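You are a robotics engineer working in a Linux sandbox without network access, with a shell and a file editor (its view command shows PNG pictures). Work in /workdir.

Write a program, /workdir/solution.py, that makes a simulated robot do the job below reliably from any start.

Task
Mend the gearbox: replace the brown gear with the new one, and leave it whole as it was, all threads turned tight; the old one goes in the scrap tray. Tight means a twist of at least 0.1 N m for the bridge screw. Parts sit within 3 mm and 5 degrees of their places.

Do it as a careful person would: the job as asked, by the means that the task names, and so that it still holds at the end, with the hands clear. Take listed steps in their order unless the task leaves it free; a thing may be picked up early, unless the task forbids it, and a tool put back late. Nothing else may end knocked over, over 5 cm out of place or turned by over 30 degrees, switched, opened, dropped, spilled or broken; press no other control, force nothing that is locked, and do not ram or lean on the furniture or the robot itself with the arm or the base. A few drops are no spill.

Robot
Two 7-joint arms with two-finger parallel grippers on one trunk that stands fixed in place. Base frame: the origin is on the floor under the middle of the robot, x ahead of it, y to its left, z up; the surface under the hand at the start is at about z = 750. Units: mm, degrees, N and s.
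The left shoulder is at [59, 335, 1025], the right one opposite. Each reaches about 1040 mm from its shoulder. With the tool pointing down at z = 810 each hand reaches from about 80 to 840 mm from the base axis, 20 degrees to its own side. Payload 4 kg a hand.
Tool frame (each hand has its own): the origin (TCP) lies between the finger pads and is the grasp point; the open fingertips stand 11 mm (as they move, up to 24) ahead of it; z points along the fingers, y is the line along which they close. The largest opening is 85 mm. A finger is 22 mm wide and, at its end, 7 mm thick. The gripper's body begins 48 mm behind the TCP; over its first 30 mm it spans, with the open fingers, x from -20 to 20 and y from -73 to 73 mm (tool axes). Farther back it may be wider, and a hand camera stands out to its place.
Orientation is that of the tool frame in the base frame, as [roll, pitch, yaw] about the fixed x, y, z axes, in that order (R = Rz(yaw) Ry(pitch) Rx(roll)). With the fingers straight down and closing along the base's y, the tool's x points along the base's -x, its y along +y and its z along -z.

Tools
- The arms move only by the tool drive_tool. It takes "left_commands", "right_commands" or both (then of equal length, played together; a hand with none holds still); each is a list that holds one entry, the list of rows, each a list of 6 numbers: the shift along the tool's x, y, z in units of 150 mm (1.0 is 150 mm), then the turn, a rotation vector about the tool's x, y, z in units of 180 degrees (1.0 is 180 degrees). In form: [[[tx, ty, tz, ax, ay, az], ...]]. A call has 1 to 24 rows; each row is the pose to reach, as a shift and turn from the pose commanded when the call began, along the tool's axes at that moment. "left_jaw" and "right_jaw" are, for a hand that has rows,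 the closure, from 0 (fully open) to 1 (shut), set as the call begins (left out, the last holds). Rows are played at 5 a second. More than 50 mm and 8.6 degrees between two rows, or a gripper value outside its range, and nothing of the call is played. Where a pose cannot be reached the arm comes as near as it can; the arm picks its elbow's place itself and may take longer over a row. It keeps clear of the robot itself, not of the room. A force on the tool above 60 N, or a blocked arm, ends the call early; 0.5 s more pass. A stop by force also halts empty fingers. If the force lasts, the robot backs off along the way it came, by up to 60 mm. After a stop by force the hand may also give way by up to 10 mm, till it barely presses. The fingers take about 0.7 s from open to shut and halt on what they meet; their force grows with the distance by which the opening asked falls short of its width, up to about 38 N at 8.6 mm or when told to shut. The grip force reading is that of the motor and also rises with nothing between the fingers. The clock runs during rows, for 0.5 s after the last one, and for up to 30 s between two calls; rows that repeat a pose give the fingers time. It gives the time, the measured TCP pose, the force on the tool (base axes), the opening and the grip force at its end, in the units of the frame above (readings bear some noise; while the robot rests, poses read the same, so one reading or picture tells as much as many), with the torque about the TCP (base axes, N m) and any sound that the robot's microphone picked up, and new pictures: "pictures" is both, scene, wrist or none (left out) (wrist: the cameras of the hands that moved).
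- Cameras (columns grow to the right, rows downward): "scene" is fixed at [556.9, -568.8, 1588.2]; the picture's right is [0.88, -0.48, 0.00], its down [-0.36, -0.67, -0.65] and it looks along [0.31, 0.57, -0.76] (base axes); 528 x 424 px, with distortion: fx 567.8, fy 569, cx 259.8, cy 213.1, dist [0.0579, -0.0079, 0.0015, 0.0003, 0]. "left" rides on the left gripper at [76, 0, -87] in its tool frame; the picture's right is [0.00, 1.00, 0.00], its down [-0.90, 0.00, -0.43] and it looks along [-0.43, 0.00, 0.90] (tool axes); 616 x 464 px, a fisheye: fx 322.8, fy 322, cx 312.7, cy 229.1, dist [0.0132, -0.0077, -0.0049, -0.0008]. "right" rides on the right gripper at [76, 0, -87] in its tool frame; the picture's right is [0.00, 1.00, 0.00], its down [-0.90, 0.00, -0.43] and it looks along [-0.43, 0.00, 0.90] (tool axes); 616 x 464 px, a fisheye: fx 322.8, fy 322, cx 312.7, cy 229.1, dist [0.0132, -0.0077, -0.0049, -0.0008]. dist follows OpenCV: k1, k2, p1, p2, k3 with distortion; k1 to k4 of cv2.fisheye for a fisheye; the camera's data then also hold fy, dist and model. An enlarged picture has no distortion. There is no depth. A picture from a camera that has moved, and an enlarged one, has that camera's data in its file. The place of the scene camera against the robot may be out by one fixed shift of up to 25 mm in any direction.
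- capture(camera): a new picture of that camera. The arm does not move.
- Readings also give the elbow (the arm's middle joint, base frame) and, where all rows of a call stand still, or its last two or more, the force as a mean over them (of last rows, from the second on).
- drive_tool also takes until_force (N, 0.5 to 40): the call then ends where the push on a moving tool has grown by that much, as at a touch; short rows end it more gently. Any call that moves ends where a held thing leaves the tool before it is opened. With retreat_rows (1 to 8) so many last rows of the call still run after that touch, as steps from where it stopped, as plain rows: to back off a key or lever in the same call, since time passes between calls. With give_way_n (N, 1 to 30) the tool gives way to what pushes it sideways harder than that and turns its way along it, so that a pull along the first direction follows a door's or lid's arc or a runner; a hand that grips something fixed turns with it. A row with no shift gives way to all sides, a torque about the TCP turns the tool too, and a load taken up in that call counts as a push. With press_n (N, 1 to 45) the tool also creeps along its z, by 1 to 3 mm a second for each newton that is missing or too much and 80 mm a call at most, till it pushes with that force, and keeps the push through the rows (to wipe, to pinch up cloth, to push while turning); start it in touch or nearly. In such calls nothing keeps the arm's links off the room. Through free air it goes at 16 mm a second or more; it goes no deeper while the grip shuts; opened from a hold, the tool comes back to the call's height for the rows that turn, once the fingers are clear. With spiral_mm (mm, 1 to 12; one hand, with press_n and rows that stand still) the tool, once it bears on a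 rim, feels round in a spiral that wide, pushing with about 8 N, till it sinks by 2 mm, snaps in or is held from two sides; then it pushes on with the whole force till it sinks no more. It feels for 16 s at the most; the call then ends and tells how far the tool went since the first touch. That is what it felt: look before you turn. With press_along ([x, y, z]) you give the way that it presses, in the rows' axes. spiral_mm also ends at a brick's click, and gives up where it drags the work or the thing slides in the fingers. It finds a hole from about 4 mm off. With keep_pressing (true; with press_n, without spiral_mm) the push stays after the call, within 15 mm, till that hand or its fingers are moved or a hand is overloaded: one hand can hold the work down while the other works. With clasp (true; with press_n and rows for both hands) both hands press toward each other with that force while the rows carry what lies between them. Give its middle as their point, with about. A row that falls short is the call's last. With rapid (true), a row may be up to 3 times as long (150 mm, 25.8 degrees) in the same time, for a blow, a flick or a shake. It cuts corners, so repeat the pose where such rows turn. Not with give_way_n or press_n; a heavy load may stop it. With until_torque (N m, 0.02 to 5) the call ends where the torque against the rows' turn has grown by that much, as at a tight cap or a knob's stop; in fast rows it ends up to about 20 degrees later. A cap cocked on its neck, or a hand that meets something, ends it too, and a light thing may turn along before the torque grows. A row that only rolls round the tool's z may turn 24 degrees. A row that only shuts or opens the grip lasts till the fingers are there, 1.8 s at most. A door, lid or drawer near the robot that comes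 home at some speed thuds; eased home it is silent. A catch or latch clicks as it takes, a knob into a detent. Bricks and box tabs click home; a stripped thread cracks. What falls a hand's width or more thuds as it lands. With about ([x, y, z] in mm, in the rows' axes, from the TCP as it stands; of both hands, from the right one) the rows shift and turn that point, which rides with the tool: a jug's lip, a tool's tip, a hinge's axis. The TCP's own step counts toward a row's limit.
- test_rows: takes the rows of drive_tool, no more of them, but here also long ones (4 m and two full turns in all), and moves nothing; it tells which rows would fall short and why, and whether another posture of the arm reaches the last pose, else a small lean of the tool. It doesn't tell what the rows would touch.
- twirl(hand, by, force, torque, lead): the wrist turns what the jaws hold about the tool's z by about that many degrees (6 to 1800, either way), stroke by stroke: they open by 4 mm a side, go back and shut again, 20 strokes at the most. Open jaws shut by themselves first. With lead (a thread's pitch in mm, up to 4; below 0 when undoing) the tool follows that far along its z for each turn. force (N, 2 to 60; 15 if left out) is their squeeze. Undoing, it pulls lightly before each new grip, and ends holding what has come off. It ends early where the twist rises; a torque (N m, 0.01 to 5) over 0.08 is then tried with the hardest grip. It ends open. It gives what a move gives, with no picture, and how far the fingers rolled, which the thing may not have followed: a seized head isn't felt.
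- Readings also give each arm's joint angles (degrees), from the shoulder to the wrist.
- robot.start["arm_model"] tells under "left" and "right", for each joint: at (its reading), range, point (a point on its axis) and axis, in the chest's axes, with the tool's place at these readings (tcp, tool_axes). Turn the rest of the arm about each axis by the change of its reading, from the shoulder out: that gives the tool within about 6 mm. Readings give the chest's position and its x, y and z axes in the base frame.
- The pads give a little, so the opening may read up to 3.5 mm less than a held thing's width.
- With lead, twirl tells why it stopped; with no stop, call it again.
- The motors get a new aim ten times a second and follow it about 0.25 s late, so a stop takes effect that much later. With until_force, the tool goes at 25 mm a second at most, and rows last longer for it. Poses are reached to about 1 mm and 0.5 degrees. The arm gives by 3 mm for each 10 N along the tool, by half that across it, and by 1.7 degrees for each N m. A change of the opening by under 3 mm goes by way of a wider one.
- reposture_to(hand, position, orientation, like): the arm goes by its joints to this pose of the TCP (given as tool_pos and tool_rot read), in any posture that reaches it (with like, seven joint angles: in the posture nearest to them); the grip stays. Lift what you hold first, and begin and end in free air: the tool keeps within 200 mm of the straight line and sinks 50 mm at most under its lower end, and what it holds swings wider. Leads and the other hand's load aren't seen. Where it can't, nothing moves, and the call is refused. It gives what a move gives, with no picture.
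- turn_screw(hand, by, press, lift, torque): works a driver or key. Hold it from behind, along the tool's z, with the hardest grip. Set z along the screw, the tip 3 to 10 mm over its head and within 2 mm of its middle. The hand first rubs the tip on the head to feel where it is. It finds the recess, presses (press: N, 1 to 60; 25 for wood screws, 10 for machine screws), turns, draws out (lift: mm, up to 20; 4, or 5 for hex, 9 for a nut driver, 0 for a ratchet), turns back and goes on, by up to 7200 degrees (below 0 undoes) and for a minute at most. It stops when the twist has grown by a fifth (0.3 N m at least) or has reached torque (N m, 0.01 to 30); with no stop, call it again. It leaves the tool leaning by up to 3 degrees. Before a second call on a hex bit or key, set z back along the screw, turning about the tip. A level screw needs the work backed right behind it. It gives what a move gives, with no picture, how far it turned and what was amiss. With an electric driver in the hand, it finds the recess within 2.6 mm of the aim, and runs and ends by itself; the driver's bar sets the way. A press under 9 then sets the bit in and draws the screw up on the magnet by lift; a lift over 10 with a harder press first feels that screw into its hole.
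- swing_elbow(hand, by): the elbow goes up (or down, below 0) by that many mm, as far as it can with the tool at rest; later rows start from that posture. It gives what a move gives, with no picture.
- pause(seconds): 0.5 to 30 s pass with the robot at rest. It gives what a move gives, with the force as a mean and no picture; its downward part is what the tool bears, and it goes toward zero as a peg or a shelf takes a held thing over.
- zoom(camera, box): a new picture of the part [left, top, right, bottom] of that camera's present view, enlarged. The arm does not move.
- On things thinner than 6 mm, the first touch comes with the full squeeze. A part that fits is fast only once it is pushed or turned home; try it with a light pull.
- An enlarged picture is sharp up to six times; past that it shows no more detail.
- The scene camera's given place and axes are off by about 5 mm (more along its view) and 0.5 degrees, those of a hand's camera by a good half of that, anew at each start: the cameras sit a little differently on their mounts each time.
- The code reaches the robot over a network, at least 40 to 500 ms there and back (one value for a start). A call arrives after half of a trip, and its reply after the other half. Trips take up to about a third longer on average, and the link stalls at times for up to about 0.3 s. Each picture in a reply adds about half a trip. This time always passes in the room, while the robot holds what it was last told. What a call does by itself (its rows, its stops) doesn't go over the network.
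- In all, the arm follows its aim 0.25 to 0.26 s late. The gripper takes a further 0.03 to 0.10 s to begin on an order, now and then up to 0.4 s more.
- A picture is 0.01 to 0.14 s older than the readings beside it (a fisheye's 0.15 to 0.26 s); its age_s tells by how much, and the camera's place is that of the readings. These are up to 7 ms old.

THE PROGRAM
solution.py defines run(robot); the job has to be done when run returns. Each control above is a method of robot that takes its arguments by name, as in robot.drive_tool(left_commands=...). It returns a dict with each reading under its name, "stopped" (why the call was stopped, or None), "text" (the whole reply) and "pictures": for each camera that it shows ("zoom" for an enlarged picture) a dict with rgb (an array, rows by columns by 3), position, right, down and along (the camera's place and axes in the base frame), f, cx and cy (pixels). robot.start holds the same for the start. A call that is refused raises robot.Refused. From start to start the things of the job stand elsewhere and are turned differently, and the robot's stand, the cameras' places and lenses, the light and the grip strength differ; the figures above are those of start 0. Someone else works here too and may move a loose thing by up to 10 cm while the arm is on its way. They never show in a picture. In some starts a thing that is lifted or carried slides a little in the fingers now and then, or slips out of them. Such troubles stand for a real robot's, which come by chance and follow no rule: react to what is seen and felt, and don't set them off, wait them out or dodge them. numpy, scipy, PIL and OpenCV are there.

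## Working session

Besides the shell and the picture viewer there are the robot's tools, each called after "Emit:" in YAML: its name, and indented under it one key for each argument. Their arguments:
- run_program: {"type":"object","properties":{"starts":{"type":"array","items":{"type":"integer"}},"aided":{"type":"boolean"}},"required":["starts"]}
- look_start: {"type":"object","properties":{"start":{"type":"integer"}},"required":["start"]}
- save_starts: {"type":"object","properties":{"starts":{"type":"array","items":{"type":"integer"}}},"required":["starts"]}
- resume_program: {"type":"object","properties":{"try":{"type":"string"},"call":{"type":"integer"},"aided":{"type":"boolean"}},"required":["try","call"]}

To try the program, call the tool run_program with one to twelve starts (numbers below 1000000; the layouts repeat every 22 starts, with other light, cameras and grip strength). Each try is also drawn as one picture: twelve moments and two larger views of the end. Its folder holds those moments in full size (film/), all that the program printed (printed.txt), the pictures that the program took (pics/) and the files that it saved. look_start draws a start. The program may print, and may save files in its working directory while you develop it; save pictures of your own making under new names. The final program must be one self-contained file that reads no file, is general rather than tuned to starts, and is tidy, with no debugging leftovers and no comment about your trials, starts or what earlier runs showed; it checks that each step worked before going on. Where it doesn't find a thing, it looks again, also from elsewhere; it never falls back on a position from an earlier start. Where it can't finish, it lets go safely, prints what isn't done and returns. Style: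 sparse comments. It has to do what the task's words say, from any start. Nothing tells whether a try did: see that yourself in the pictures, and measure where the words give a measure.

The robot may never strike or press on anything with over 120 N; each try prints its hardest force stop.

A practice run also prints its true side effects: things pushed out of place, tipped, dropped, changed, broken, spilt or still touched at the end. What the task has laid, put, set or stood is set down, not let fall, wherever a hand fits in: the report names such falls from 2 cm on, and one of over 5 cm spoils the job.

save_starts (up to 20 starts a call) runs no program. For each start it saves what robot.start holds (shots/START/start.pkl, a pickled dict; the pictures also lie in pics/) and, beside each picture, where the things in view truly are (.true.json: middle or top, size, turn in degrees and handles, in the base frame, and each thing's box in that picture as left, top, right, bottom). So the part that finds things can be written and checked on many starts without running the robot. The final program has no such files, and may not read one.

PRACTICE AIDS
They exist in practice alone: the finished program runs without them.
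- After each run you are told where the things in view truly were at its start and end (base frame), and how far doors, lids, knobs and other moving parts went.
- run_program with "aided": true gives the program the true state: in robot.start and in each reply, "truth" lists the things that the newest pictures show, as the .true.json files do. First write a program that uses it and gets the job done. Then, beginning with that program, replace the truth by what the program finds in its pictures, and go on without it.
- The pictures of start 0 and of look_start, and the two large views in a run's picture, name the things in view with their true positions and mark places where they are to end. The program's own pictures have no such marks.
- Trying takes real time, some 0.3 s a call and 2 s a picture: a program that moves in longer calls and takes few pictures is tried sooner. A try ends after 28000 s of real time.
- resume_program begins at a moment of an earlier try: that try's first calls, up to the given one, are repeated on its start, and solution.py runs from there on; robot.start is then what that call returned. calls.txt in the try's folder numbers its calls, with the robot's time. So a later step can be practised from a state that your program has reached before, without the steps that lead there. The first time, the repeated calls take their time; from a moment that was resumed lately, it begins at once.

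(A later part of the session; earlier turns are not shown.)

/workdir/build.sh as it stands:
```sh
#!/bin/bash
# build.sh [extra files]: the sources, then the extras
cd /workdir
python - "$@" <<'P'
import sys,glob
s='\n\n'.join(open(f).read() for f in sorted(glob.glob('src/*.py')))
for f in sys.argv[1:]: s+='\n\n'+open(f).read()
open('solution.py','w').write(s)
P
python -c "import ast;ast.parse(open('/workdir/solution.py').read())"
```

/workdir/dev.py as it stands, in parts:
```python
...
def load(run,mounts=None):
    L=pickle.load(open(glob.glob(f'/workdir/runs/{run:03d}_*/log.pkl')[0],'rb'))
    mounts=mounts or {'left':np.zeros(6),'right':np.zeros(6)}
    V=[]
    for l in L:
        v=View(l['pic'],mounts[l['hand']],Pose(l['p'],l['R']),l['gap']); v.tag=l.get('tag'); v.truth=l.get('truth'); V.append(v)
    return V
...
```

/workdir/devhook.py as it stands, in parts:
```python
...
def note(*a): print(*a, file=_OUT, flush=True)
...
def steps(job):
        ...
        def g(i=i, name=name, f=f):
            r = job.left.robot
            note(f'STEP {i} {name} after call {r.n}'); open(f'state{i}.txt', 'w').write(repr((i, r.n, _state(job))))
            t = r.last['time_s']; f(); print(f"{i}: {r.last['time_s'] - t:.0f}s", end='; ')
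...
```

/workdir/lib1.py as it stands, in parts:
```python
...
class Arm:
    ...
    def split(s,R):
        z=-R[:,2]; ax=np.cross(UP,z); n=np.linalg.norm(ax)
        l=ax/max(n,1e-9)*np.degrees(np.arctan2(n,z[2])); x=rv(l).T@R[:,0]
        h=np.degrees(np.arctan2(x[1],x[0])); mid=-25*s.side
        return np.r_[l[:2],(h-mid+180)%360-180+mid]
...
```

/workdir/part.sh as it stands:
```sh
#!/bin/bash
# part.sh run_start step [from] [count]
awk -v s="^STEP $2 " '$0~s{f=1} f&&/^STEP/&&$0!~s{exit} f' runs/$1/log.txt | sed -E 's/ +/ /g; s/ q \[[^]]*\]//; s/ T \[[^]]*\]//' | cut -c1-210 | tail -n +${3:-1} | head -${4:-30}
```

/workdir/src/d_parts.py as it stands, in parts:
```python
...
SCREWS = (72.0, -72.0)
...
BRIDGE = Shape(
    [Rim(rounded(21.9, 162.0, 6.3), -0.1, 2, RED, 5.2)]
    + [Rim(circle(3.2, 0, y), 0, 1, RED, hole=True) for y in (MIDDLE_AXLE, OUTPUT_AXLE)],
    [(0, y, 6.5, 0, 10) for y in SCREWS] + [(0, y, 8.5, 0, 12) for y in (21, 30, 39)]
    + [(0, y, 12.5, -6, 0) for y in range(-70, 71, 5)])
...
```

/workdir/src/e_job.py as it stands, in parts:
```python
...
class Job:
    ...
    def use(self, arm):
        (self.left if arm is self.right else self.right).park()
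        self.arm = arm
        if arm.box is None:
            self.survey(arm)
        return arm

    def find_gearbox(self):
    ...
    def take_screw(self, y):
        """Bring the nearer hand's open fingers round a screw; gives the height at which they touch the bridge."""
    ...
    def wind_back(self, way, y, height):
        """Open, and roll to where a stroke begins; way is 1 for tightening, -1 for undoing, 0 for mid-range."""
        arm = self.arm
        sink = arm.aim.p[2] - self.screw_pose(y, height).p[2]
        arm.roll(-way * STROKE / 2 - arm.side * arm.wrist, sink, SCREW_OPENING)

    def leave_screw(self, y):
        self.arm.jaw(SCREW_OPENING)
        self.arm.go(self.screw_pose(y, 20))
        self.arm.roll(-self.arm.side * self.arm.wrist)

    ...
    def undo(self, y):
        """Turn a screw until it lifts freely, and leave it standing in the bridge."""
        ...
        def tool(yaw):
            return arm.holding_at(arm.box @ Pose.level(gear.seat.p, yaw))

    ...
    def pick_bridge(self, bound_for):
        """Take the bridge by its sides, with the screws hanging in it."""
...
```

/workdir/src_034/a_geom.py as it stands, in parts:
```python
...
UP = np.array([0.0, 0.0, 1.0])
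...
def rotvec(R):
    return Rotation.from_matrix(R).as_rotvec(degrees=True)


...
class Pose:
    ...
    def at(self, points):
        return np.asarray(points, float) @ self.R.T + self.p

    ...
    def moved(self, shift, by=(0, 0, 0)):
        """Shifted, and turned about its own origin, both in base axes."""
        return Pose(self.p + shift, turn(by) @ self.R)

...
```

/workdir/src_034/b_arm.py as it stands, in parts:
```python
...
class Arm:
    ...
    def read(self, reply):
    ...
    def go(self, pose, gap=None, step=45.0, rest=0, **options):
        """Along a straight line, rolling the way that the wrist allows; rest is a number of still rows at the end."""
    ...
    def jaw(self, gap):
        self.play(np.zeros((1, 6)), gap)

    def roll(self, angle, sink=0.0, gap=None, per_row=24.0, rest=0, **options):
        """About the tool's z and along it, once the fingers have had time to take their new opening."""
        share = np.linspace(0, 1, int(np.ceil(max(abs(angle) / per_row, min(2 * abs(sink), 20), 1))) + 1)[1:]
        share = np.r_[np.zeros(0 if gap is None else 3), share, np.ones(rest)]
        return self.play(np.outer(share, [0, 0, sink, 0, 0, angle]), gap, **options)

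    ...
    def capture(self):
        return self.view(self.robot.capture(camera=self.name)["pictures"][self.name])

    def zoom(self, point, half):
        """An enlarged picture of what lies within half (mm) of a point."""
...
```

View /workdir/runs/037_start8/film.png

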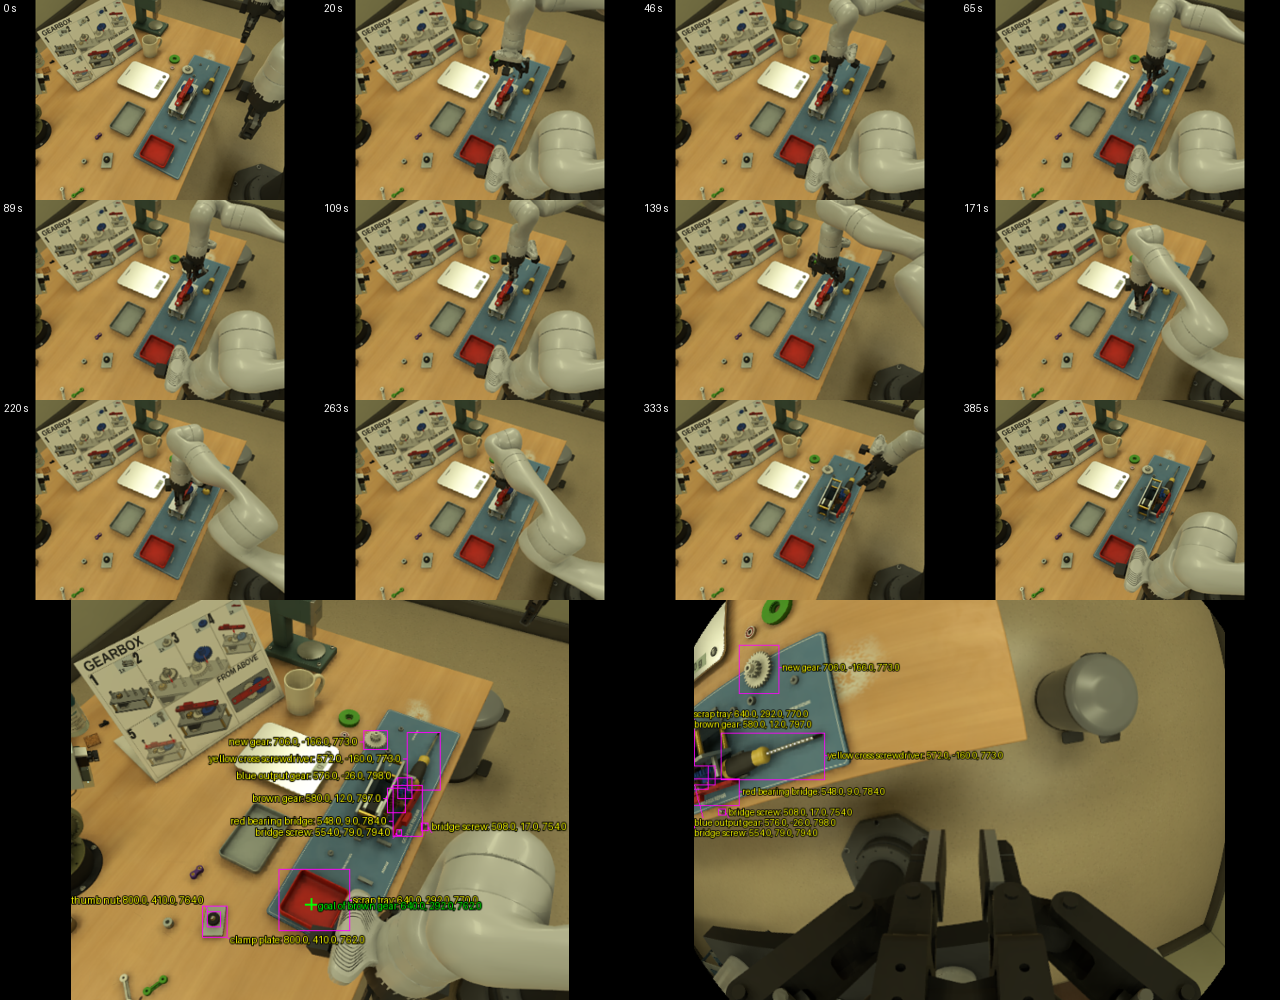

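```bash
cd /workdir && cat > /tmp/q.py <<'P'
exec(open('/workdir/dev.py').read())
import sys
for run in sys.argv[1:]:
  print(run)
  for i,f in enumerate(sorted(glob.glob(f'/workdir/runs/{run}/pic[0-9]*.pkl'))[3:17]):
    l=pickle.load(open(f,'rb'))
    print(i+3,[(t['name'][:8],t['centre'],t['yaw']) for t in l['truth'] or [] if 'bridge' in t['name'] or 'frame' in t['name']])
P
python /tmp/q.py 037_start8 036_start8 | cut -c1-220; ./part.sh 037_start8 2 8 12 | cut -c1-170
```

```text
037_start8
3 [('red bear', [646.0, 28.0, 852.0], -90.0), ('bridge s', [646.0, 100.0, 844.0], -90.0), ('bridge s', [646.0, -44.0, 844.0], -90.0), ('gearbox ', [646.0, 28.0, 803.0], -90.0)]
4 [('red bear', [646.0, 28.0, 852.0], -90.0), ('bridge s', [646.0, 100.0, 844.0], -90.0), ('bridge s', [646.0, -44.0, 844.0], -90.0), ('gearbox ', [646.0, 28.0, 803.0], -90.0)]
5 [('red bear', [646.0, 28.0, 852.0], -90.0), ('bridge s', [646.0, 100.0, 844.0], -90.0), ('bridge s', [645.0, -44.0, 850.0], -81.0), ('gearbox ', [646.0, 28.0, 803.0], -90.0)]
6 [('red bear', [646.0, 28.0, 852.0], -90.0), ('bridge s', [646.0, 100.0, 844.0], -90.0), ('bridge s', [645.0, -44.0, 850.0], -81.0), ('gearbox ', [646.0, 28.0, 803.0], -90.0)]
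7 [('red bear', [646.0, 28.0, 852.0], -90.0), ('bridge s', [646.0, 100.0, 844.0], -90.0), ('bridge s', [645.0, -44.0, 850.0], -81.0), ('gearbox ', [646.0, 28.0, 803.0], -90.0)]
8 [('red bear', [646.0, 28.0, 852.0], -90.0), ('bridge s', [646.0, 100.0, 844.0], -90.0), ('bridge s', [645.0, -44.0, 850.0], -81.0), ('gearbox ', [646.0, 28.0, 803.0], -90.0)]
9 [('red bear', [645.0, 28.0, 852.0], -90.0), ('bridge s', [645.0, 100.0, 850.0], -66.0), ('bridge s', [646.0, -44.0, 850.0], -79.0), ('gearbox ', [646.0, 28.0, 803.0], -90.0)]
10 [('red bear', [645.0, 28.0, 852.0], -90.0), ('bridge s', [645.0, 100.0, 850.0], -66.0), ('bridge s', [646.0, -44.0, 850.0], -79.0), ('gearbox ', [646.0, 28.0, 803.0], -90.0)]
11 [('red bear', [646.0, 28.0, 852.0], -90.0), ('bridge s', [646.0, 100.0, 850.0], -66.0), ('bridge s', [646.0, -44.0, 850.0], -83.0), ('gearbox ', [646.0, 28.0, 803.0], -90.0)]
12 [('red bear', [646.0, 28.0, 852.0], -90.0), ('bridge s', [646.0, 100.0, 850.0], -66.0), ('bridge s', [646.0, -44.0, 850.0], -83.0), ('gearbox ', [646.0, 28.0, 803.0], -90.0)]
13 [('red bear', [646.0, 28.0, 852.0], -90.0), ('bridge s', [646.0, 100.0, 850.0], -66.0), ('bridge s', [646.0, -44.0, 850.0], -83.0), ('gearbox ', [646.0, 28.0, 803.0], -90.0)]
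14 [('red bear', [646.0, 28.0, 852.0], -90.0), ('bridge s', [646.0, 100.0, 850.0], -66.0), ('bridge s', [646.0, -44.0, 850.0], -83.0), ('gearbox ', [646.0, 28.0, 803.0], -90.0)]
15 [('red bear', [646.0, 28.0, 852.0], -90.0), ('bridge s', [646.0, 100.0, 850.0], -66.0), ('bridge s', [646.0, -44.0, 850.0], -83.0), ('gearbox ', [646.0, 28.0, 803.0], -90.0)]
16 [('red bear', [552.0, 64.0, 781.0], -90.0), ('bridge s', [554.0, 136.0, 773.0], 87.0), ('bridge s', [508.0, 17.0, 754.0], -57.0), ('gearbox ', [601.0, 136.0, 845.0], 87.0)]
036_start8
3 [('red bear', [646.0, 28.0, 852.0], -90.0), ('bridge s', [646.0, 100.0, 844.0], -90.0), ('bridge s', [646.0, -44.0, 844.0], -90.0), ('gearbox ', [646.0, 28.0, 803.0], -90.0)]
4 [('red bear', [646.0, 28.0, 852.0], -90.0), ('bridge s', [646.0, 100.0, 844.0], -90.0), ('bridge s', [646.0, -44.0, 844.0], -90.0), ('gearbox ', [646.0, 28.0, 803.0], -90.0)]
5 [('red bear', [646.0, 28.0, 852.0], -90.0), ('bridge s', [646.0, 100.0, 844.0], -90.0), ('bridge s', [645.0, -44.0, 850.0], -76.0), ('gearbox ', [646.0, 28.0, 803.0], -90.0)]
6 [('red bear', [646.0, 28.0, 852.0], -90.0), ('bridge s', [646.0, 100.0, 844.0], -90.0), ('bridge s', [645.0, -44.0, 850.0], -76.0), ('gearbox ', [646.0, 28.0, 803.0], -90.0)]
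7 [('red bear', [646.0, 28.0, 852.0], -90.0), ('bridge s', [646.0, 100.0, 844.0], -90.0), ('bridge s', [645.0, -44.0, 850.0], -76.0), ('gearbox ', [646.0, 28.0, 803.0], -90.0)]
8 [('red bear', [646.0, 28.0, 852.0], -90.0), ('bridge s', [646.0, 100.0, 844.0], -90.0), ('bridge s', [645.0, -44.0, 850.0], -76.0), ('gearbox ', [646.0, 28.0, 803.0], -90.0)]
9 [('red bear', [645.0, 28.0, 852.0], -90.0), ('bridge s', [645.0, 101.0, 850.0], -56.0), ('bridge s', [646.0, -43.0, 850.0], -73.0), ('gearbox ', [646.0, 28.0, 803.0], -90.0)]
10 [('red bear', [645.0, 28.0, 852.0], -90.0), ('bridge s', [645.0, 101.0, 850.0], -56.0), ('bridge s', [646.0, -43.0, 850.0], -73.0), ('gearbox ', [646.0, 28.0, 803.0], -90.0)]
11 [('red bear', [596.0, 113.0, 771.0], -90.0), ('bridge s', [609.0, 184.0, 765.0], -30.0), ('bridge s', [593.0, 41.0, 766.0], -61.0), ('gearbox ', [646.0, 28.0, 803.0], -90.0)]
12 [('red bear', [596.0, 113.0, 771.0], -90.0), ('bridge s', [609.0, 184.0, 765.0], -30.0), ('bridge s', [593.0, 41.0, 766.0], -61.0), ('gearbox ', [646.0, 28.0, 803.0], -90.0)]
13 [('red bear', [596.0, 113.0, 771.0], -90.0), ('bridge s', [609.0, 184.0, 765.0], -30.0), ('bridge s', [593.0, 41.0, 766.0], -61.0), ('gearbox ', [646.0, 28.0, 803.0], -90.0)]
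14 [('red bear', [596.0, 113.0, 771.0], -90.0), ('bridge s', [609.0, 184.0, 765.0], -30.0), ('bridge s', [593.0, 41.0, 766.0], -61.0), ('gearbox ', [646.0, 28.0, 803.0], -90.0)]
15 [('red bear', [596.0, 113.0, 771.0], -90.0), ('bridge s', [609.0, 184.0, 765.0], -30.0), ('bridge s', [593.0, 41.0, 766.0], -61.0), ('gearbox ', [646.0, 28.0, 803.0], -90.0)]
16 [('red bear', [596.0, 113.0, 771.0], -90.0), ('bridge s', [609.0, 184.0, 765.0], -30.0), ('bridge s', [593.0, 41.0, 766.0], -61.0), ('gearbox ', [646.0, 28.0, 803.0], -90.0)]
 #45 145.2 l n13 [635.4 18.9 945. ] e [-0.32 0.22 -1.25] [ 0.2 0.1 -0. ] F [-0.1 0.4 0.6] gap 85.1 0.1 
 #46 picture 7 left
 fit BRIDGE [645.32 25.61 844.5 ] yaw -0.29 tilt [0. 0.] moved [-0.78 -2.55 -3.95] 0.28 in tool [17.24 0.06 99.83]
 fit GEARBOX [645.96 27.74 848.68] yaw -0.24 tilt [0. 0.] moved [0.64 2.14 4.18] 0.88 [-1.84 0.02 -1.81 0.07 -0.03 -0. ] in tool [15.04 -0.31 95.65]
 #47 149.0 l n12 [646.3 99.6 912.5] e [ 0.13 -0.48 -0.81] [ 0. -0.1 0.1] F [ 0.4 -0.5 -0.4] gap 85.1 0.1 
 #48 picture 8 left
 fit GEARBOX [645.95 27.48 848.72] yaw -0.21 tilt [0. 0.] moved [-0.01 -0.26 0.04] 0.82 in tool [29.89 65.89 63.53]
 #49 150.5 l n1 [646.2 98.8 886.6] e [-0.02 -0.64 -0.26] [0.1 0. 0.2] F [ 0.2 -0.4 -1.2] gap 15.7 0.1 
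 #50 151.9 l n4 [646.3 99.5 877. ] e [0.07 0.02 0.1 ] [0.1 0. 0.1] F [-0.1 0.8 0.1] gap 15.7 0.1 {'until_force': 4} 
 #51 154.2 l n12 [646.3 99.7 873.3] e [ 0.07 0.22 -0.01] [ 0.1 -0. 0.1] F [-0.9 0.3 -0.2] gap 15.7 0.1 {'until_force': 3} ["stopped in row 8 (left hand): the force on the
 #52 155.0 l n1 [646.4 99.4 875. ] e [ 0.18 -0.08 0.2 ] [ 0.1 -0. 0.1] F [-0.3 0.3 0.6] gap 15.7 0.1 
 #53 158.6 l n10 [645.9 100.5 873.2] e [-0.32 1.02 -0.3 ] [-0.2 -0.1 -0.1] F [-0.7 -0.4 0. ] gap 15.7 0.1 
```

```bash
cd /workdir && cat > /tmp/q2.py <<'P'
import re,glob
for d in sorted(glob.glob('/workdir/runs/0[23][2-7]_*')):
    try: t=open(d+'/log.txt').read()
    except: continue
    if 'STEP 3' not in t: continue
    out=[]
    for st in ('STEP 1 ','STEP 2 '):
        part=t.split(st)[1].split('STEP')[0]
        n=part.count("until_torque': 1}")
        F=[re.search(r"F \[(.*?)\]",l).group(1).split()[2] for l in part.split('\n') if ' n5 ' in l and re.search(r'gap (9|10|11)\.',l)]
        out.append(f"{n}:{','.join(F)}")
    part=t.split('STEP 3')[1]
    l=[l for l in part.split('\n') if "until_force': 10" in l]
    F=re.search(r"F \[(.*?)\]",l[0]).group(1).split()[2] if l else ''
    print(d[14:].replace('start',''),*out,F,end=' | ')
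P
python /tmp/q2.py
```

```text
027_100 8:-4.9,0.2,0. 7:0.8,-1. 0. | 027_102 7:-0.4,-0.4 7:0.3,0.3 -0.3 | 027_103 7:-0.6,0.6 7:-0.1,0.4 -0.5 | 027_104 7:-0.4,0.1 7:0.5,0.3 -0.9 | 027_105 7:0.6,-0.7 7:-0.3,0.7 -0.2 | 027_106 8:-4.2,0.5,1.4 8:-3.8,-1.4,0.8 0.1 | 027_107 7:0.2,0.3 7:-0.2,-0.1 -1.3 | 027_108 7:-0.8,0.3 7:-0.1,-0.3 0.4 | 027_109 7:-0.3,0.2 7:0.4,0.2 -0.5 | 027_110 7:-0.2,-0.1 7:-0.1,0.3 0.4 | 027_20 7:0.,0.3 7:-0.4,-0.4 -0.3 | 032_101 8:-1.8,-1.1,-0.6 9:-4.2,-2.1,0.2,0.2 -0.3 | 032_111 7:-0.2,0. 7:-0.5,-0.2 -0.2 | 032_112 7:0.4,-0.9 7:0.,0.3 -0.5 | 032_113 7:-0.8,0.5 7:0.,-0.7 -1. | 032_114 7:0.2,-0.6 7:-0.1,0.1  | 032_115 7:-0.7,-0.3 7:0.2,-0.2 -1.1 | 032_116 7:0.5,0.3 7:0.3,-0.3 -1. | 032_117 7:-0.6,-0.5 7:-0.8,-0.1 -0.3 | 032_118 7:-0.5,-0.2 7:0.2,-0.5 -1.5 | 032_119 7:-0.5,-0.1 7:0.2,-0.5 0.3 | 032_120 7:0.4,-0.5 7:0.3,-0.1 0.1 | 032_121 7:-0.2,0.4 7:0.9,0.3 -1.3 | 035_114 7:-0.6,0.2 7:0.,-0.4 -0.7 | 035_115 7:-0.3,0.9 7:0.5,0.9 -0.2 | 035_122 7:0.1,0.2 7:0.5,-1.2 -0.2 | 035_123 7:0.7,-0.1 7:0.7,0.7 -0.3 | 035_124 7:-0.7,0. 7:0.8,-0.7 0.1 | 035_125 7:0.3,0.4 7:-0.8,0.1 0.3 | 035_126 7:0.,-0.5 7:-0.3,-0.7 0. | 035_127 7:0.4,0.9 7:-0.1,1. -0.5 | 035_128 7:-0.2,-0.4 7:0.1,0. 0.3 | 035_129 7:-0.5,0. 7:-1.3,0.3 -0.2 | 035_130 7:0.6,0.5 7:0.,-1. 0.7 | 035_7 8:-1.6,-0.3,-0.1 7:0.7,0.2 -0.8 | 036_0 7:-0.1,0.1 7:0.1,-0.6 -0.7 | 036_1 7:0.1,0.3 7:0.4,0.2 -0.4 | 036_11 7:-0.5,0.4 7:-0.1,-0.8  | 036_13 7:0.,-0.6 7:-0.1,-0.4 -0.5 | 036_2 7:0.1,-0.5 7:0.2,-0.4 0.1 | 036_3 7:0.7,0.6 7:0.6,-0.6 -0.4 | 036_4 7:0.,0.3 7:-0.6,-0.5 0.3 | 036_5 7:-0.3,0.3 7:0.1,0.2 0.5 | 036_6 7:-1.4,-0.2 7:0.4,-0.3 -0.1 | 036_7 7:0.5,-0.4 7:-0.3,0. -0.2 | 036_8 7:-0.7,0.8 7:0.2,0.1 -0.4 | 036_9 7:0.3,-0.7 7:-0.5,0.1 0. | 037_0 7:-0.6,0.2 7:0.3,-0.9 -1.4 | 037_1 7:-0.2,0.3 7:0.8,0.1 0.1 | 037_11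 7:-0.3,0.3 7:-0.2,-0.5 -1. | 037_13 7:0.1,-0.6 7:0.3,-0.4 -1.1 | 037_2 7:0.,-0.8 7:-0.5,0.1 0.1 | 037_3 7:0.4,0.7 7:-0.9,0.4 -0.6 | 037_4 7:0.,0. 7:-0.3,-0.2 -0.5 | 037_5 7:0.2,-0.3 7:0.3,-0.1 -0.2 | 037_6 7:0.7,0.2 7:0.1,-0.7 0. | 037_7 7:0.1,-0.3 7:-0.7,-0.8 -0.9 | 037_8 7:-0.7,0.2 7:0.2,-0.5  | 037_9 7:-0.6,-0.7 7:-0.1,-0.4 -0.4 | 
```

```bash
cd /workdir && cat > x14.py <<'P'
def _pause(arm, tag, s=2):
    r = arm.robot.pause(seconds=s); arm.read(r); note('PAUSE', tag, arm.tool.p, arm.force, arm.torque, arm.gap)
def _truth(arm, tag):
    rep = arm.robot.capture(camera='scene'); note('TRUTH', tag, [(t['name'][:9], t['centre'], t['yaw']) for t in rep.get('truth') or [] if 'bridge' in t['name'] or 'frame' in t['name']])
def _exp(job):
    arm = job.use(job.left)
    _shift = arm.shift
    def shift(by, **k):
        if k.get('until_force') == 10:
            z0 = arm.aim
            for h in (0, 3, 6, 9, 12, 16):
                arm.go(z0.moved(UP * h), step=1.5, until_force=10); _pause(arm, h); _pause(arm, h)
                if h >= 12: arm.zoom(arm.box.at([0, -20, 0]), 95)
            _truth(arm, 'up')
            return False
        return _shift(by, **k)
    arm.shift = shift
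    job.places[BRIDGE] = arm.box
    try: job.pick_bridge(arm.box)
    except Mishap as e: note('got', e)
    arm.shift = _shift
    arm.shift(UP * 40); _truth(arm, 'down')
    floor = job.take_screw(72.0); arm = job.arm
    job.wind_back(-1, 72.0, floor + 1); arm.jaw(0)
    for a in (0, 5, 10, 20, 40, 80):
        if a: arm.roll(-a, per_row=5)
        start = arm.aim; _pause(arm, f'turned {a} low')
        arm.go(start.moved(UP * 3.5), step=1); _pause(arm, 'high'); arm.go(start, step=1)
    _truth(arm, 'end')
    job.leave_screw(72.0)
Job.steps = lambda job: [('exp', lambda: _exp(job))] if not _steps0(job) else None
def _steps0(job): steps(job); return False
Job.recover = lambda job: 1 / 0
P
echo "RESUME = $(cat runs/037_start8/state3.txt)" > /tmp/res.py; cut -c1-60 /tmp/res.py; ./build.sh devhook.py /tmp/res.py x14.py
```

```text
RESUME = (3, 136, {'box': ([645.9627664175564, 27.7444444821
```

Emit:
resume_program:
  try: "runs/037_start8"
  call: 72
  aided: true

```text
start 8: the program ran to its end; ended at 289 s after 23 calls; force stops 0; side effects: none; picture: runs/038_start8/film.png
truly, at the start (base frame, mm): new gear middle [706.0, -166.0, 773.0], turned 171.0 degrees; blue output gear middle [646.0, -6.0, 832.0], turned 3.0 degrees; red bearing bridge middle [646.0, 28.0, 852.0], turned -90.0 degrees; bridge screw middle [646.0, 100.0, 844.0], turned -90.0 degrees; bridge screw middle [646.0, -44.0, 844.0], turned -90.0 degrees; brown gear middle [646.0, 32.0, 827.0], turned 84.0 degrees; drive scrap top [640.0, 292.0, 762.0], turned -90.0 degrees; yellow cross screwdriver middle [572.0, -160.0, 773.0], turned -90.0 degrees; gearbox frame middle [646.0, 28.0, 803.0], turned -90.0 degrees; repair board middle [620.0, 30.0, 759.0],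 turned -90.0 degrees; ball bearing middle [785.0, -150.0, 753.0], turned -90.0 degrees; green idler wheel middle [800.0, -210.0, 756.0], turned -90.0 degrees; scrap tray middle [640.0, 292.0, 770.0], turned -90.0 degrees; parts scale tare button middle [789.0, -65.0, 769.0], slid to -0.0 (shut 0.0, open 2.0)
truly, at the end (base frame, mm): new gear middle [706.0, -166.0, 773.0], turned 171.0 degrees; blue output gear middle [643.0, -6.0, 834.0], turned 4.0 degrees; red bearing bridge middle [702.0, -6.0, 839.0], turned -147.0 degrees; bridge screw middle [759.0, 32.0, 813.0], turned -105.0 degrees; bridge screw middle [642.0, -44.0, 853.0], turned -99.0 degrees; brown gear middle [643.0, 32.0, 829.0], turned 84.0 degrees; drive scrap top [640.0, 292.0, 762.0], turned -90.0 degrees; gearbox frame middle [645.0, 28.0, 805.0], turned -90.0 degrees; repair board middle [620.0, 30.0, 759.0], turned -90.0 degrees; parts scale tare button middle [789.0, -65.0, 769.0], slid to -0.0 (shut 0.0, open 2.0); yellow cross screwdriver middle [572.0, -160.0, 773.0], turned -90.0 degrees; ball bearing middle [785.0, -150.0, 753.0], turned -90.0 degrees; parts scale middle [875.0, -10.0, 759.0], turned -90.0 degrees; parts tray middle [825.0, 215.0, 760.0], turned -90.0 degrees; scrap tray middle [640.0, 292.0, 770.0], turned -90.0 degrees; tight bore of the green idler wheel middle [800.0, -210.0, 758.0], slid to 0.0 (shut 0.0, open 5.0)
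truly, parts that move: parts scale tare button slides from 0 (shut) to 2 (open) mm: -0 at the start, -0 to -0 on the way, -0 at the end; tight bore of the green idler wheel slides from 0 (shut) to 5 (open) mm: 0 at the start, 0 to 0 on the way, 0 at the end
Could not exp: stopped in row 1 (left hand): the held thing left the tool; the commanded pose is now the measured one
ERR ZeroDivisionError('division by zero')
```

```bash
cd /workdir && sed -i 's/^    arm = job.use(job.left)/    job.left.aim, job.right.aim = job.left.tool, job.right.tool\n    arm = job.use(job.left)/' x14.py && sed -i "s/open(f'state{i}.txt', 'w').write(repr((i, r.n, _state(job))))/open(f'state{i}.txt', 'a').write(repr((i, r.n, _state(job))) + '\\\\n')/" devhook.py && grep -n "state{i}" devhook.py && ./build.sh devhook.py /tmp/res.py x14.py
```

```text
68:            note(f'STEP {i} {name} after call {r.n}'); open(f'state{i}.txt', 'a').write(repr((i, r.n, _state(job))) + '\n')
```

Emit:
resume_program:
  try: "runs/037_start8"
  call: 72
  aided: true

```text
start 8: the program ran to its end; ended at 376 s after 75 calls; force stops 0; side effects: none; picture: runs/039_start8/film.png
truly, at the start (base frame, mm): new gear middle [706.0, -166.0, 773.0], turned 171.0 degrees; blue output gear middle [646.0, -6.0, 832.0], turned 3.0 degrees; red bearing bridge middle [646.0, 28.0, 852.0], turned -90.0 degrees; bridge screw middle [646.0, 100.0, 844.0], turned -90.0 degrees; bridge screw middle [646.0, -44.0, 844.0], turned -90.0 degrees; brown gear middle [646.0, 32.0, 827.0], turned 84.0 degrees; drive scrap top [640.0, 292.0, 762.0], turned -90.0 degrees; yellow cross screwdriver middle [572.0, -160.0, 773.0], turned -90.0 degrees; gearbox frame middle [646.0, 28.0, 803.0], turned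 -90.0 degrees; repair board middle [620.0, 30.0, 759.0], turned -90.0 degrees; ball bearing middle [785.0, -150.0, 753.0], turned -90.0 degrees; green idler wheel middle [800.0, -210.0, 756.0], turned -90.0 degrees; scrap tray middle [640.0, 292.0, 770.0], turned -90.0 degrees; parts scale tare button middle [789.0, -65.0, 769.0], slid to -0.0 (shut 0.0, open 2.0)
truly, at the end (base frame, mm): new gear middle [706.0, -166.0, 773.0], turned 171.0 degrees; blue output gear middle [645.0, -6.0, 832.0], turned 3.0 degrees; red bearing bridge middle [645.0, 28.0, 852.0], turned -90.0 degrees; bridge screw middle [645.0, 100.0, 850.0], turned 76.0 degrees; bridge screw middle [646.0, -44.0, 850.0], turned -79.0 degrees; brown gear middle [645.0, 32.0, 827.0], turned 84.0 degrees; drive scrap top [640.0, 292.0, 762.0], turned -90.0 degrees; scrap tray middle [640.0, 292.0, 770.0], turned -90.0 degrees; yellow cross screwdriver middle [572.0, -160.0, 773.0], turned -90.0 degrees; thumb nut middle [800.0, 410.0, 764.0], turned -63.0 degrees; clamp plate middle [800.0, 410.0, 762.0], turned -63.0 degrees
truly, parts that move: parts scale tare button slides from 0 (shut) to 2 (open) mm: -0 at the start, -0 to -0 on the way, -0 at the end; tight bore of the green idler wheel slides from 0 (shut) to 5 (open) mm: 0 at the start, 0 to 0 on the way, 0 at the end
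The gearbox is mended.
```

```bash
cd /workdir && grep -E "PAUSE|TRUTH|got|MISHAP|picture|fit" runs/039_start8/log.txt | sed -E 's/ +/ /g' | cut -c1-220
```

```text
 #139 picture 0 left
 fit BRIDGE [645.51 28.19 849.07] yaw -0.04 tilt [0. 0.] moved [-0.44 0.71 0.35] 0.92 in tool [-26.65 1.02 53.7 ]
PAUSE 0 [645.4 19.9 863.8] [ 0.4 -0.7 -0.1] [0.01 0.02 0. ] 22.1
PAUSE 0 [645.5 19.9 863.8] [ 0.5 -0.8 -0.8] [0.04 0.04 0.01] 22.1
PAUSE 3 [645.5 20. 866.6] [0.4 1.6 0.1] [ 0.04 -0.03 0.05] 22.1
PAUSE 3 [645.5 20. 866.6] [ 0. -0.2 0. ] [0. 0.01 0.02] 22.1
PAUSE 6 [645.4 20. 869.8] [ 0. -0.2 0.2] [-0.01 -0.03 0. ] 22.1
PAUSE 6 [645.4 20. 869.8] [ 0.4 -0.5 -0.5] [ 0.01 -0.02 -0.03] 22.1
PAUSE 9 [645.4 20. 872.8] [-0.5 -0.5 -0.4] [0.06 0. 0.03] 22.1
PAUSE 9 [645.4 20. 872.8] [ 0. -0.3 0.2] [ 0. -0.04 0.02] 22.1
PAUSE 12 [646. 20.4 875.8] [ 1. 0.5 -1.5] [ 0.01 0.01 -0.03] 22.1
PAUSE 12 [646. 20.4 875.8] [ 0.2 -0.7 -0.5] [-0.05 0. -0.02] 22.1
 #158 picture 1 left
PAUSE 16 [645.5 20.7 879.7] [-0.3 -0.5 0.3] [0.01 0.03 0.02] 22.1
PAUSE 16 [645.5 20.7 879.7] [-0.4 0.5 -0.4] [-0.01 0. 0.05] 22.1
 #162 picture 2 left
TRUTH up [('red beari', [646.0, 28.0, 868.0], -90.0), ('bridge sc', [646.0, 100.0, 861.0], -66.0), ('bridge sc', [646.0, -43.0, 861.0], -79.0), ('gearbox f', [646.0, 28.0, 803.0], -90.0)]
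got the bridge is held down
TRUTH down [('red beari', [646.0, 28.0, 852.0], -90.0), ('bridge sc', [646.0, 100.0, 850.0], -66.0), ('bridge sc', [646.0, -44.0, 850.0], -79.0), ('gearbox f', [646.0, 28.0, 803.0], -90.0)]
 #170 picture 3 left
 fit GEARBOX [645.61 27.68 848.77] yaw -0.23 tilt [0. 0.] moved [-0.34 0.2 0.05] 0.81 in tool [29.79 65.73 65.23]
 #173 307.6 l n12 [645.9 99.9 873.3] e [ 0.07 0.14 -0.01] [-0.3 0. 0.2] F [-0.6 -0.2 0.5] T [-0.02 0.01 0. ] gap 15.4 0.0 q [ 5 58 -43 56 36 77 -16] {'until_force': 3} ["stopped in row 9 (left hand): the force on the too
PAUSE turned 0 low [645.6 100.1 874. ] [-1.1 -1.1 0.2] [0.02 0.07 0.01] 10.8
PAUSE high [646. 100. 877.3] [-0.1 -0.1 -0.3] [ 0.01 0.01 -0.01] 10.8
PAUSE turned 5 low [645.8 100. 874.1] [ 0.4 0.5 -0.3] [0.01 0.01 0.02] 10.8
PAUSE high [646.2 100.1 877.5] [ 0.2 -0.1 0.4] [ 0.04 -0.01 0.04] 10.8
PAUSE turned 10 low [645.5 100. 873.9] [ 0.3 -0.2 -0.8] [-0.01 0.07 0.02] 10.8
PAUSE high [645.9 100. 877.7] [ 0.4 0.1 -0.4] [-0.01 0.02 0.02] 10.8
PAUSE turned 20 low [646.1 100.5 874.1] [ 0.9 0.5 -0.1] [-0.01 0.03 0.01] 10.8
PAUSE high [646.2 99.9 877.8] [ 0.6 -1.2 0.4] [ 0.03 0.02 -0.01] 10.8
PAUSE turned 40 low [646.1 100. 874.1] [ 0. -0.9 0.5] [0.01 0.03 0. ] 10.8
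PAUSE high [645.2 100.5 877.5] [0.7 0.3 0.2] [-0.01 0.02 0.02] 10.8
PAUSE turned 80 low [646.1 100.3 873.9] [ 0.1 -0.2 -0.7] [-0.02 -0.05 0. ] 10.8
PAUSE high [645.7 100.4 877.2] [-0.2 -0.2 -0.5] [0. 0.04 0. ] 10.8
TRUTH end [('red beari', [645.0, 28.0, 852.0], -90.0), ('bridge sc', [646.0, 100.0, 850.0], 76.0), ('bridge sc', [646.0, -44.0, 850.0], -79.0), ('gearbox f', [646.0, 28.0, 803.0], -90.0)]
```

```bash
cd /workdir && cp /tmp/res.py res8.py && sed -i 's/(3, 136,/(3, 92,/' res8.py && ./build.sh devhook.py res8.py x14.py && sed -n 78,84p runs/037_start8/calls.txt | cut -c1-200
```

```text
78 254.6 s drive_tool
79 257.3 s drive_tool
80 258.9 s drive_tool
81 262.5 s drive_tool
82 263.5 s drive_tool
83 265.3 s drive_tool
84 268.8 s drive_tool
```

Emit:
resume_program:
  try: "runs/037_start8"
  call: 92
  aided: true

```text
start 8: the program ran to its end; ended at 291 s after 6 calls; force stops 0; side effects: drive bridge on the floor; drive screw0 on the floor; drive screw1 on the floor; picture: runs/040_start8/film.png
truly, at the start (base frame, mm): new gear middle [706.0, -166.0, 773.0], turned 171.0 degrees; blue output gear middle [646.0, -6.0, 832.0], turned 3.0 degrees; red bearing bridge middle [646.0, 28.0, 852.0], turned -90.0 degrees; bridge screw middle [646.0, 100.0, 844.0], turned -90.0 degrees; bridge screw middle [646.0, -44.0, 844.0], turned -90.0 degrees; brown gear middle [646.0, 32.0, 827.0], turned 84.0 degrees; drive scrap top [640.0, 292.0, 762.0], turned -90.0 degrees; yellow cross screwdriver middle [572.0, -160.0, 773.0], turned -90.0 degrees; gearbox frame middle [646.0, 28.0, 803.0], turned -90.0 degrees; repair board middle [620.0, 30.0, 759.0], turned -90.0 degrees; ball bearing middle [785.0, -150.0, 753.0], turned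 -90.0 degrees; green idler wheel middle [800.0, -210.0, 756.0], turned -90.0 degrees; scrap tray middle [640.0, 292.0, 770.0], turned -90.0 degrees; parts scale tare button middle [789.0, -65.0, 769.0], slid to -0.0 (shut 0.0, open 2.0)
truly, at the end (base frame, mm): new gear middle [706.0, -166.0, 773.0], turned 171.0 degrees; blue output gear middle [645.0, -6.0, 832.0], turned 3.0 degrees; red bearing bridge middle [333.0, 499.0, 9.0], turned -14.0 degrees; bridge screw middle [1573.0, 643.0, 4.0], turned -81.0 degrees; bridge screw middle [313.0, -91.0, 4.0], turned 164.0 degrees; brown gear middle [645.0, 32.0, 827.0], turned 84.0 degrees; drive scrap top [640.0, 292.0, 762.0], turned -90.0 degrees; gearbox frame middle [646.0, 28.0, 803.0], turned -90.0 degrees; repair board middle [620.0, 30.0, 759.0], turned -90.0 degrees; scrap tray middle [640.0, 292.0, 770.0], turned -90.0 degrees; parts scale tare button middle [789.0, -65.0, 769.0], slid to -0.0 (shut 0.0, open 2.0); parts tray middle [825.0, 215.0, 760.0], turned -90.0 degrees; yellow cross screwdriver middle [572.0, -160.0, 773.0], turned -90.0 degrees; parts scale middle [875.0, -10.0, 759.0], turned -90.0 degrees; ball bearing middle [785.0, -150.0, 753.0], turned -90.0 degrees; thumb nut middle [800.0, 410.0, 764.0], turned -63.0 degrees
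truly, parts that move: parts scale tare button slides from 0 (shut) to 2 (open) mm: -0 at the start, -0 to -0 on the way, -0 at the end; tight bore of the green idler wheel slides from 0 (shut) to 5 (open) mm: 0 at the start, 0 to 0 on the way, 0 at the end
Could not exp: the gearbox is not seen clearly
ERR ZeroDivisionError('division by zero')
```

```bash
cd /workdir && grep -E "PAUSE|TRUTH|got|MISHAP|picture|fit" runs/040_start8/log.txt | sed -E 's/ +/ /g' | cut -c1-200
```

```text
 #94 picture 0 left
 fit BRIDGE [645. 28.83 848.72] yaw 0.11 tilt [0. 0.] moved [-0.95 1.35 0. ] 0.07 in tool [-26.47 1.26 54.91]
got the bridge does not lie where it should
TRUTH down [('red beari', [333.0, 499.0, 9.0], -14.0), ('bridge sc', [1573.0, 643.0, 4.0], -81.0), ('bridge sc', [313.0, -91.0, 4.0], 164.0), ('gearbox f', [646.0, 28.0, 803.0], -90.0)]
 #98 picture 1 left
 fit GEARBOX [645.94 27.88 848.72] yaw -0.35 tilt [0. 0.] moved [-0.01 0.4 -0. ] 0.31 in tool [30.82 65.97 65.15]
```

```bash
cd /workdir && cat > x15.py <<'P'
import os, re
_N = int(re.findall(r'start(\d+)', os.getcwd() + ' start0')[0])
_Y = {8: 72.0, 114: -72.0, 123: 72.0, 127: -72.0}[_N]
def _truth(arm, tag):
    rep = arm.robot.capture(camera='scene'); note('TRUTH', tag, [(t['name'][:9], t['centre'], t['yaw']) for t in rep.get('truth') or [] if 'bridge' in t['name'] or 'frame' in t['name']])
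_lf = Job.lifts_freely
def _exp(job):
    job.find_gearbox()
    for y in SCREWS[::-1]:
        def lf(job):
            free = _lf(job)
            if free and y == _Y: job.arm.roll(90, 0.3)
            return free
        Job.lifts_freely = lf
        job.undo(y)
    arm = job.use(job.left)
    _shift = arm.shift
    def shift(by, **k):
        if k.get('until_force') == 10:
            z0 = arm.aim
            for h in (4, 12, 16, 20):
                arm.go(z0.moved(UP * h), step=1.5, rest=2, until_force=10); note('LIFT', h, arm.force, arm.torque, arm.gap, 'held', arm.held.p.tolist(), rotvec(arm.held.R).tolist(), 'box', arm.box.p.tolist(), arm.box.yaw)
                arm.zoom(arm.box.at([0, -20, 0]), 95)
                _truth(arm, 'up')
            return False
        return _shift(by, **k)
    arm.shift = shift
    job.places[BRIDGE] = arm.box
    try: job.pick_bridge(arm.box)
    except Mishap as e: note('got', e)
    arm.shift = _shift
    arm.shift(UP * 40); _truth(arm, 'down')
Job.steps = lambda job: [('exp', lambda: _exp(job))]
Job.recover = lambda job: 1 / 0
P
./build.sh devhook.py x15.py
```

```text
(no output)
```

Emit:
run_program:
  starts: [8,114,123,127]
  aided: true

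```text
start 8: the program ran to its end; ended at 276 s after 97 calls; force stops 0; side effects: none; picture: runs/041_start8/film.png
truly, at the start (base frame, mm): new gear middle [706.0, -166.0, 773.0], turned 171.0 degrees; blue output gear middle [646.0, -6.0, 832.0], turned 3.0 degrees; red bearing bridge middle [646.0, 28.0, 852.0], turned -90.0 degrees; bridge screw middle [646.0, 100.0, 844.0], turned -90.0 degrees; bridge screw middle [646.0, -44.0, 844.0], turned -90.0 degrees; brown gear middle [646.0, 32.0, 827.0], turned 84.0 degrees; drive scrap top [640.0, 292.0, 762.0], turned -90.0 degrees; yellow cross screwdriver middle [572.0, -160.0, 773.0], turned -90.0 degrees; gearbox frame middle [646.0, 28.0, 803.0], turned -90.0 degrees; repair board middle [620.0, 30.0, 759.0], turned -90.0 degrees; ball bearing middle [785.0, -150.0, 753.0], turned -90.0 degrees; green idler wheel middle [800.0, -210.0, 756.0], turned -90.0 degrees; scrap tray middle [640.0, 292.0, 770.0], turned -90.0 degrees; parts scale tare button middle [789.0, -65.0, 769.0], slid to -0.0 (shut 0.0, open 2.0)
truly, at the end (base frame, mm): new gear middle [706.0, -166.0, 773.0], turned 171.0 degrees; blue output gear middle [645.0, -6.0, 832.0], turned 3.0 degrees; red bearing bridge middle [646.0, 29.0, 852.0], turned -90.0 degrees; bridge screw middle [646.0, 100.0, 850.0], turned -150.0 degrees; bridge screw middle [646.0, -44.0, 850.0], turned -72.0 degrees; brown gear middle [645.0, 32.0, 827.0], turned 84.0 degrees; drive scrap top [640.0, 292.0, 762.0], turned -90.0 degrees; scrap tray middle [640.0, 292.0, 770.0], turned -90.0 degrees; yellow cross screwdriver middle [572.0, -160.0, 773.0], turned -90.0 degrees; thumb nut middle [800.0, 410.0, 764.0], turned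 -63.0 degrees; clamp plate middle [800.0, 410.0, 762.0], turned -63.0 degrees; short printed finger link middle [825.0, 555.0, 754.0], turned -114.0 degrees
truly, parts that move: parts scale tare button slides from 0 (shut) to 2 (open) mm: -0 at the start, -0 to -0 on the way, -0 at the end; tight bore of the green idler wheel slides from 0 (shut) to 5 (open) mm: 0 at the start, 0 to 0 on the way, 0 at the end
The gearbox is mended.

start 114: the program ran to its end; ended at 284 s after 97 calls; force stops 0; side effects: none; picture: runs/041_start114/film.png
truly, at the start (base frame, mm): new gear middle [663.0, -268.0, 773.0], turned -57.0 degrees; blue output gear middle [596.0, -106.0, 832.0], turned 3.0 degrees; red bearing bridge middle [596.0, -72.0, 852.0], turned -90.0 degrees; bridge screw middle [596.0, 0.0, 844.0], turned -90.0 degrees; bridge screw middle [596.0, -144.0, 844.0], turned -90.0 degrees; brown gear middle [596.0, -68.0, 827.0], turned 84.0 degrees; drive scrap top [590.0, 192.0, 762.0], turned -90.0 degrees; yellow cross screwdriver middle [522.0, -260.0, 773.0], turned -90.0 degrees; gearbox frame middle [596.0, -72.0, 803.0], turned -90.0 degrees; repair board middle [570.0, -70.0, 759.0], turned -90.0 degrees; scrap tray middle [590.0, 192.0, 770.0], turned -90.0 degrees; parts scale tare button middle [739.0, -165.0, 769.0], slid to -0.0 (shut 0.0, open 2.0)
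truly, at the end (base frame, mm): new gear middle [663.0, -268.0, 773.0], turned -57.0 degrees; blue output gear middle [596.0, -107.0, 832.0], turned 3.0 degrees; red bearing bridge middle [596.0, -73.0, 852.0], turned -90.0 degrees; bridge screw middle [596.0, -1.0, 850.0], turned -58.0 degrees; bridge screw middle [596.0, -145.0, 850.0], turned -170.0 degrees; brown gear middle [596.0, -69.0, 827.0], turned 84.0 degrees; drive scrap top [590.0, 192.0, 762.0], turned -90.0 degrees; yellow cross screwdriver middle [522.0, -260.0, 773.0], turned -90.0 degrees; scrap tray middle [590.0, 192.0, 770.0], turned -90.0 degrees; thumb nut middle [750.0, 310.0, 764.0], turned -63.0 degrees; short printed finger link middle [775.0, 455.0, 754.0], turned -114.0 degrees; tight bore of the green idler wheel middle [750.0, -310.0, 758.0], slid to 0.0 (shut 0.0, open 5.0); clamp plate middle [750.0, 310.0, 762.0], turned -63.0 degrees; green idler wheel middle [750.0, -310.0, 756.0], turned -90.0 degrees; ball bearing middle [735.0, -250.0, 753.0], turned -90.0 degrees; long printed finger link middle [815.0, 485.0, 754.0], turned -38.0 degrees
truly, parts that move: parts scale tare button slides from 0 (shut) to 2 (open) mm: -0 at the start, -0 to -0 on the way, -0 at the end; tight bore of the green idler wheel slides from 0 (shut) to 5 (open) mm: 0 at the start, 0 to 0 on the way, 0 at the end
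The gearbox is mended.

start 123: the program ran to its end; ended at 295 s after 102 calls; force stops 0; side effects: none; picture: runs/041_start123/film.png
truly, at the start (base frame, mm): new gear middle [749.0, -319.0, 769.0], turned -136.0 degrees; blue output gear middle [646.0, -156.0, 832.0], turned 3.0 degrees; red bearing bridge middle [646.0, -122.0, 852.0], turned -90.0 degrees; bridge screw middle [646.0, -50.0, 844.0], turned -90.0 degrees; bridge screw middle [646.0, -194.0, 844.0], turned -90.0 degrees; brown gear middle [646.0, -118.0, 827.0], turned 84.0 degrees; drive scrap top [640.0, 142.0, 762.0], turned -90.0 degrees; yellow cross screwdriver middle [572.0, -310.0, 773.0], turned -90.0 degrees; gearbox frame middle [646.0, -122.0, 803.0], turned -90.0 degrees; scrap tray middle [640.0, 142.0, 770.0], turned -90.0 degrees; repair board middle [620.0, -120.0, 759.0], turned -90.0 degrees; parts scale tare button middle [789.0, -215.0, 769.0], slid to -0.0 (shut 0.0, open 2.0); ball bearing middle [785.0, -300.0, 753.0], turned -90.0 degrees
truly, at the end (base frame, mm): new gear middle [749.0, -319.0, 769.0], turned -136.0 degrees; blue output gear middle [645.0, -156.0, 832.0], turned 3.0 degrees; red bearing bridge middle [646.0, -122.0, 852.0], turned -90.0 degrees; bridge screw middle [646.0, -50.0, 850.0], turned -147.0 degrees; bridge screw middle [646.0, -194.0, 850.0], turned -155.0 degrees; brown gear middle [646.0, -118.0, 827.0], turned 84.0 degrees; drive scrap top [640.0, 142.0, 762.0], turned -90.0 degrees; yellow cross screwdriver middle [572.0, -310.0, 773.0], turned -90.0 degrees; tight bore of the green idler wheel middle [800.0, -360.0, 758.0], slid to 0.0 (shut 0.0, open 5.0); green idler wheel middle [800.0, -360.0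, 756.0], turned -90.0 degrees; scrap tray middle [640.0, 142.0, 770.0], turned -90.0 degrees; ball bearing middle [785.0, -300.0, 753.0], turned -90.0 degrees; short printed finger link middle [825.0, 405.0, 754.0], turned -114.0 degrees; gearbox frame middle [646.0, -122.0, 803.0], turned -90.0 degrees; repair board middle [620.0, -120.0, 759.0], turned -90.0 degrees; thumb nut middle [800.0, 260.0, 764.0], turned -63.0 degrees
truly, parts that move: parts scale tare button slides from 0 (shut) to 2 (open) mm: -0 at the start, -0 to -0 on the way, -0 at the end; tight bore of the green idler wheel slides from 0 (shut) to 5 (open) mm: 0 at the start, 0 to 0 on the way, 0 at the end
The gearbox is mended.

start 127: the program ran to its end; ended at 303 s after 97 calls; force stops 0; side effects: none; picture: runs/041_start127/film.png
truly, at the start (base frame, mm): new gear middle [744.0, -274.0, 773.0], turned 32.0 degrees; blue output gear middle [696.0, -156.0, 832.0], turned 3.0 degrees; red bearing bridge middle [696.0, -122.0, 852.0], turned -90.0 degrees; bridge screw middle [696.0, -50.0, 844.0], turned -90.0 degrees; bridge screw middle [696.0, -194.0, 844.0], turned -90.0 degrees; brown gear middle [696.0, -118.0, 827.0], turned 84.0 degrees; drive scrap top [690.0, 142.0, 762.0], turned -90.0 degrees; yellow cross screwdriver middle [622.0, -310.0, 773.0], turned -90.0 degrees; gearbox frame middle [696.0, -122.0, 803.0], turned -90.0 degrees; repair board middle [670.0, -120.0, 759.0], turned -90.0 degrees; scrap tray middle [690.0, 142.0, 770.0], turned -90.0 degrees; parts scale tare button middle [839.0, -215.0, 769.0], slid to -0.0 (shut 0.0, open 2.0)
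truly, at the end (base frame, mm): new gear middle [744.0, -274.0, 773.0], turned 32.0 degrees; blue output gear middle [696.0, -157.0, 832.0], turned 3.0 degrees; red bearing bridge middle [696.0, -123.0, 852.0], turned -90.0 degrees; bridge screw middle [696.0, -51.0, 850.0], turned -63.0 degrees; bridge screw middle [696.0, -195.0, 850.0], turned -151.0 degrees; brown gear middle [696.0, -119.0, 827.0], turned 84.0 degrees; drive scrap top [690.0, 142.0, 762.0], turned -90.0 degrees; yellow cross screwdriver middle [622.0, -310.0, 773.0], turned -90.0 degrees; scrap tray middle [690.0, 142.0, 770.0], turned -90.0 degrees
truly, parts that move: parts scale tare button slides from 0 (shut) to 2 (open) mm: -0 at the start, -0 to -0 on the way, -0 at the end; tight bore of the green idler wheel slides from 0 (shut) to 5 (open) mm: 0 at the start, 0 to 0 on the way, 0 at the end
The gearbox is mended.
```

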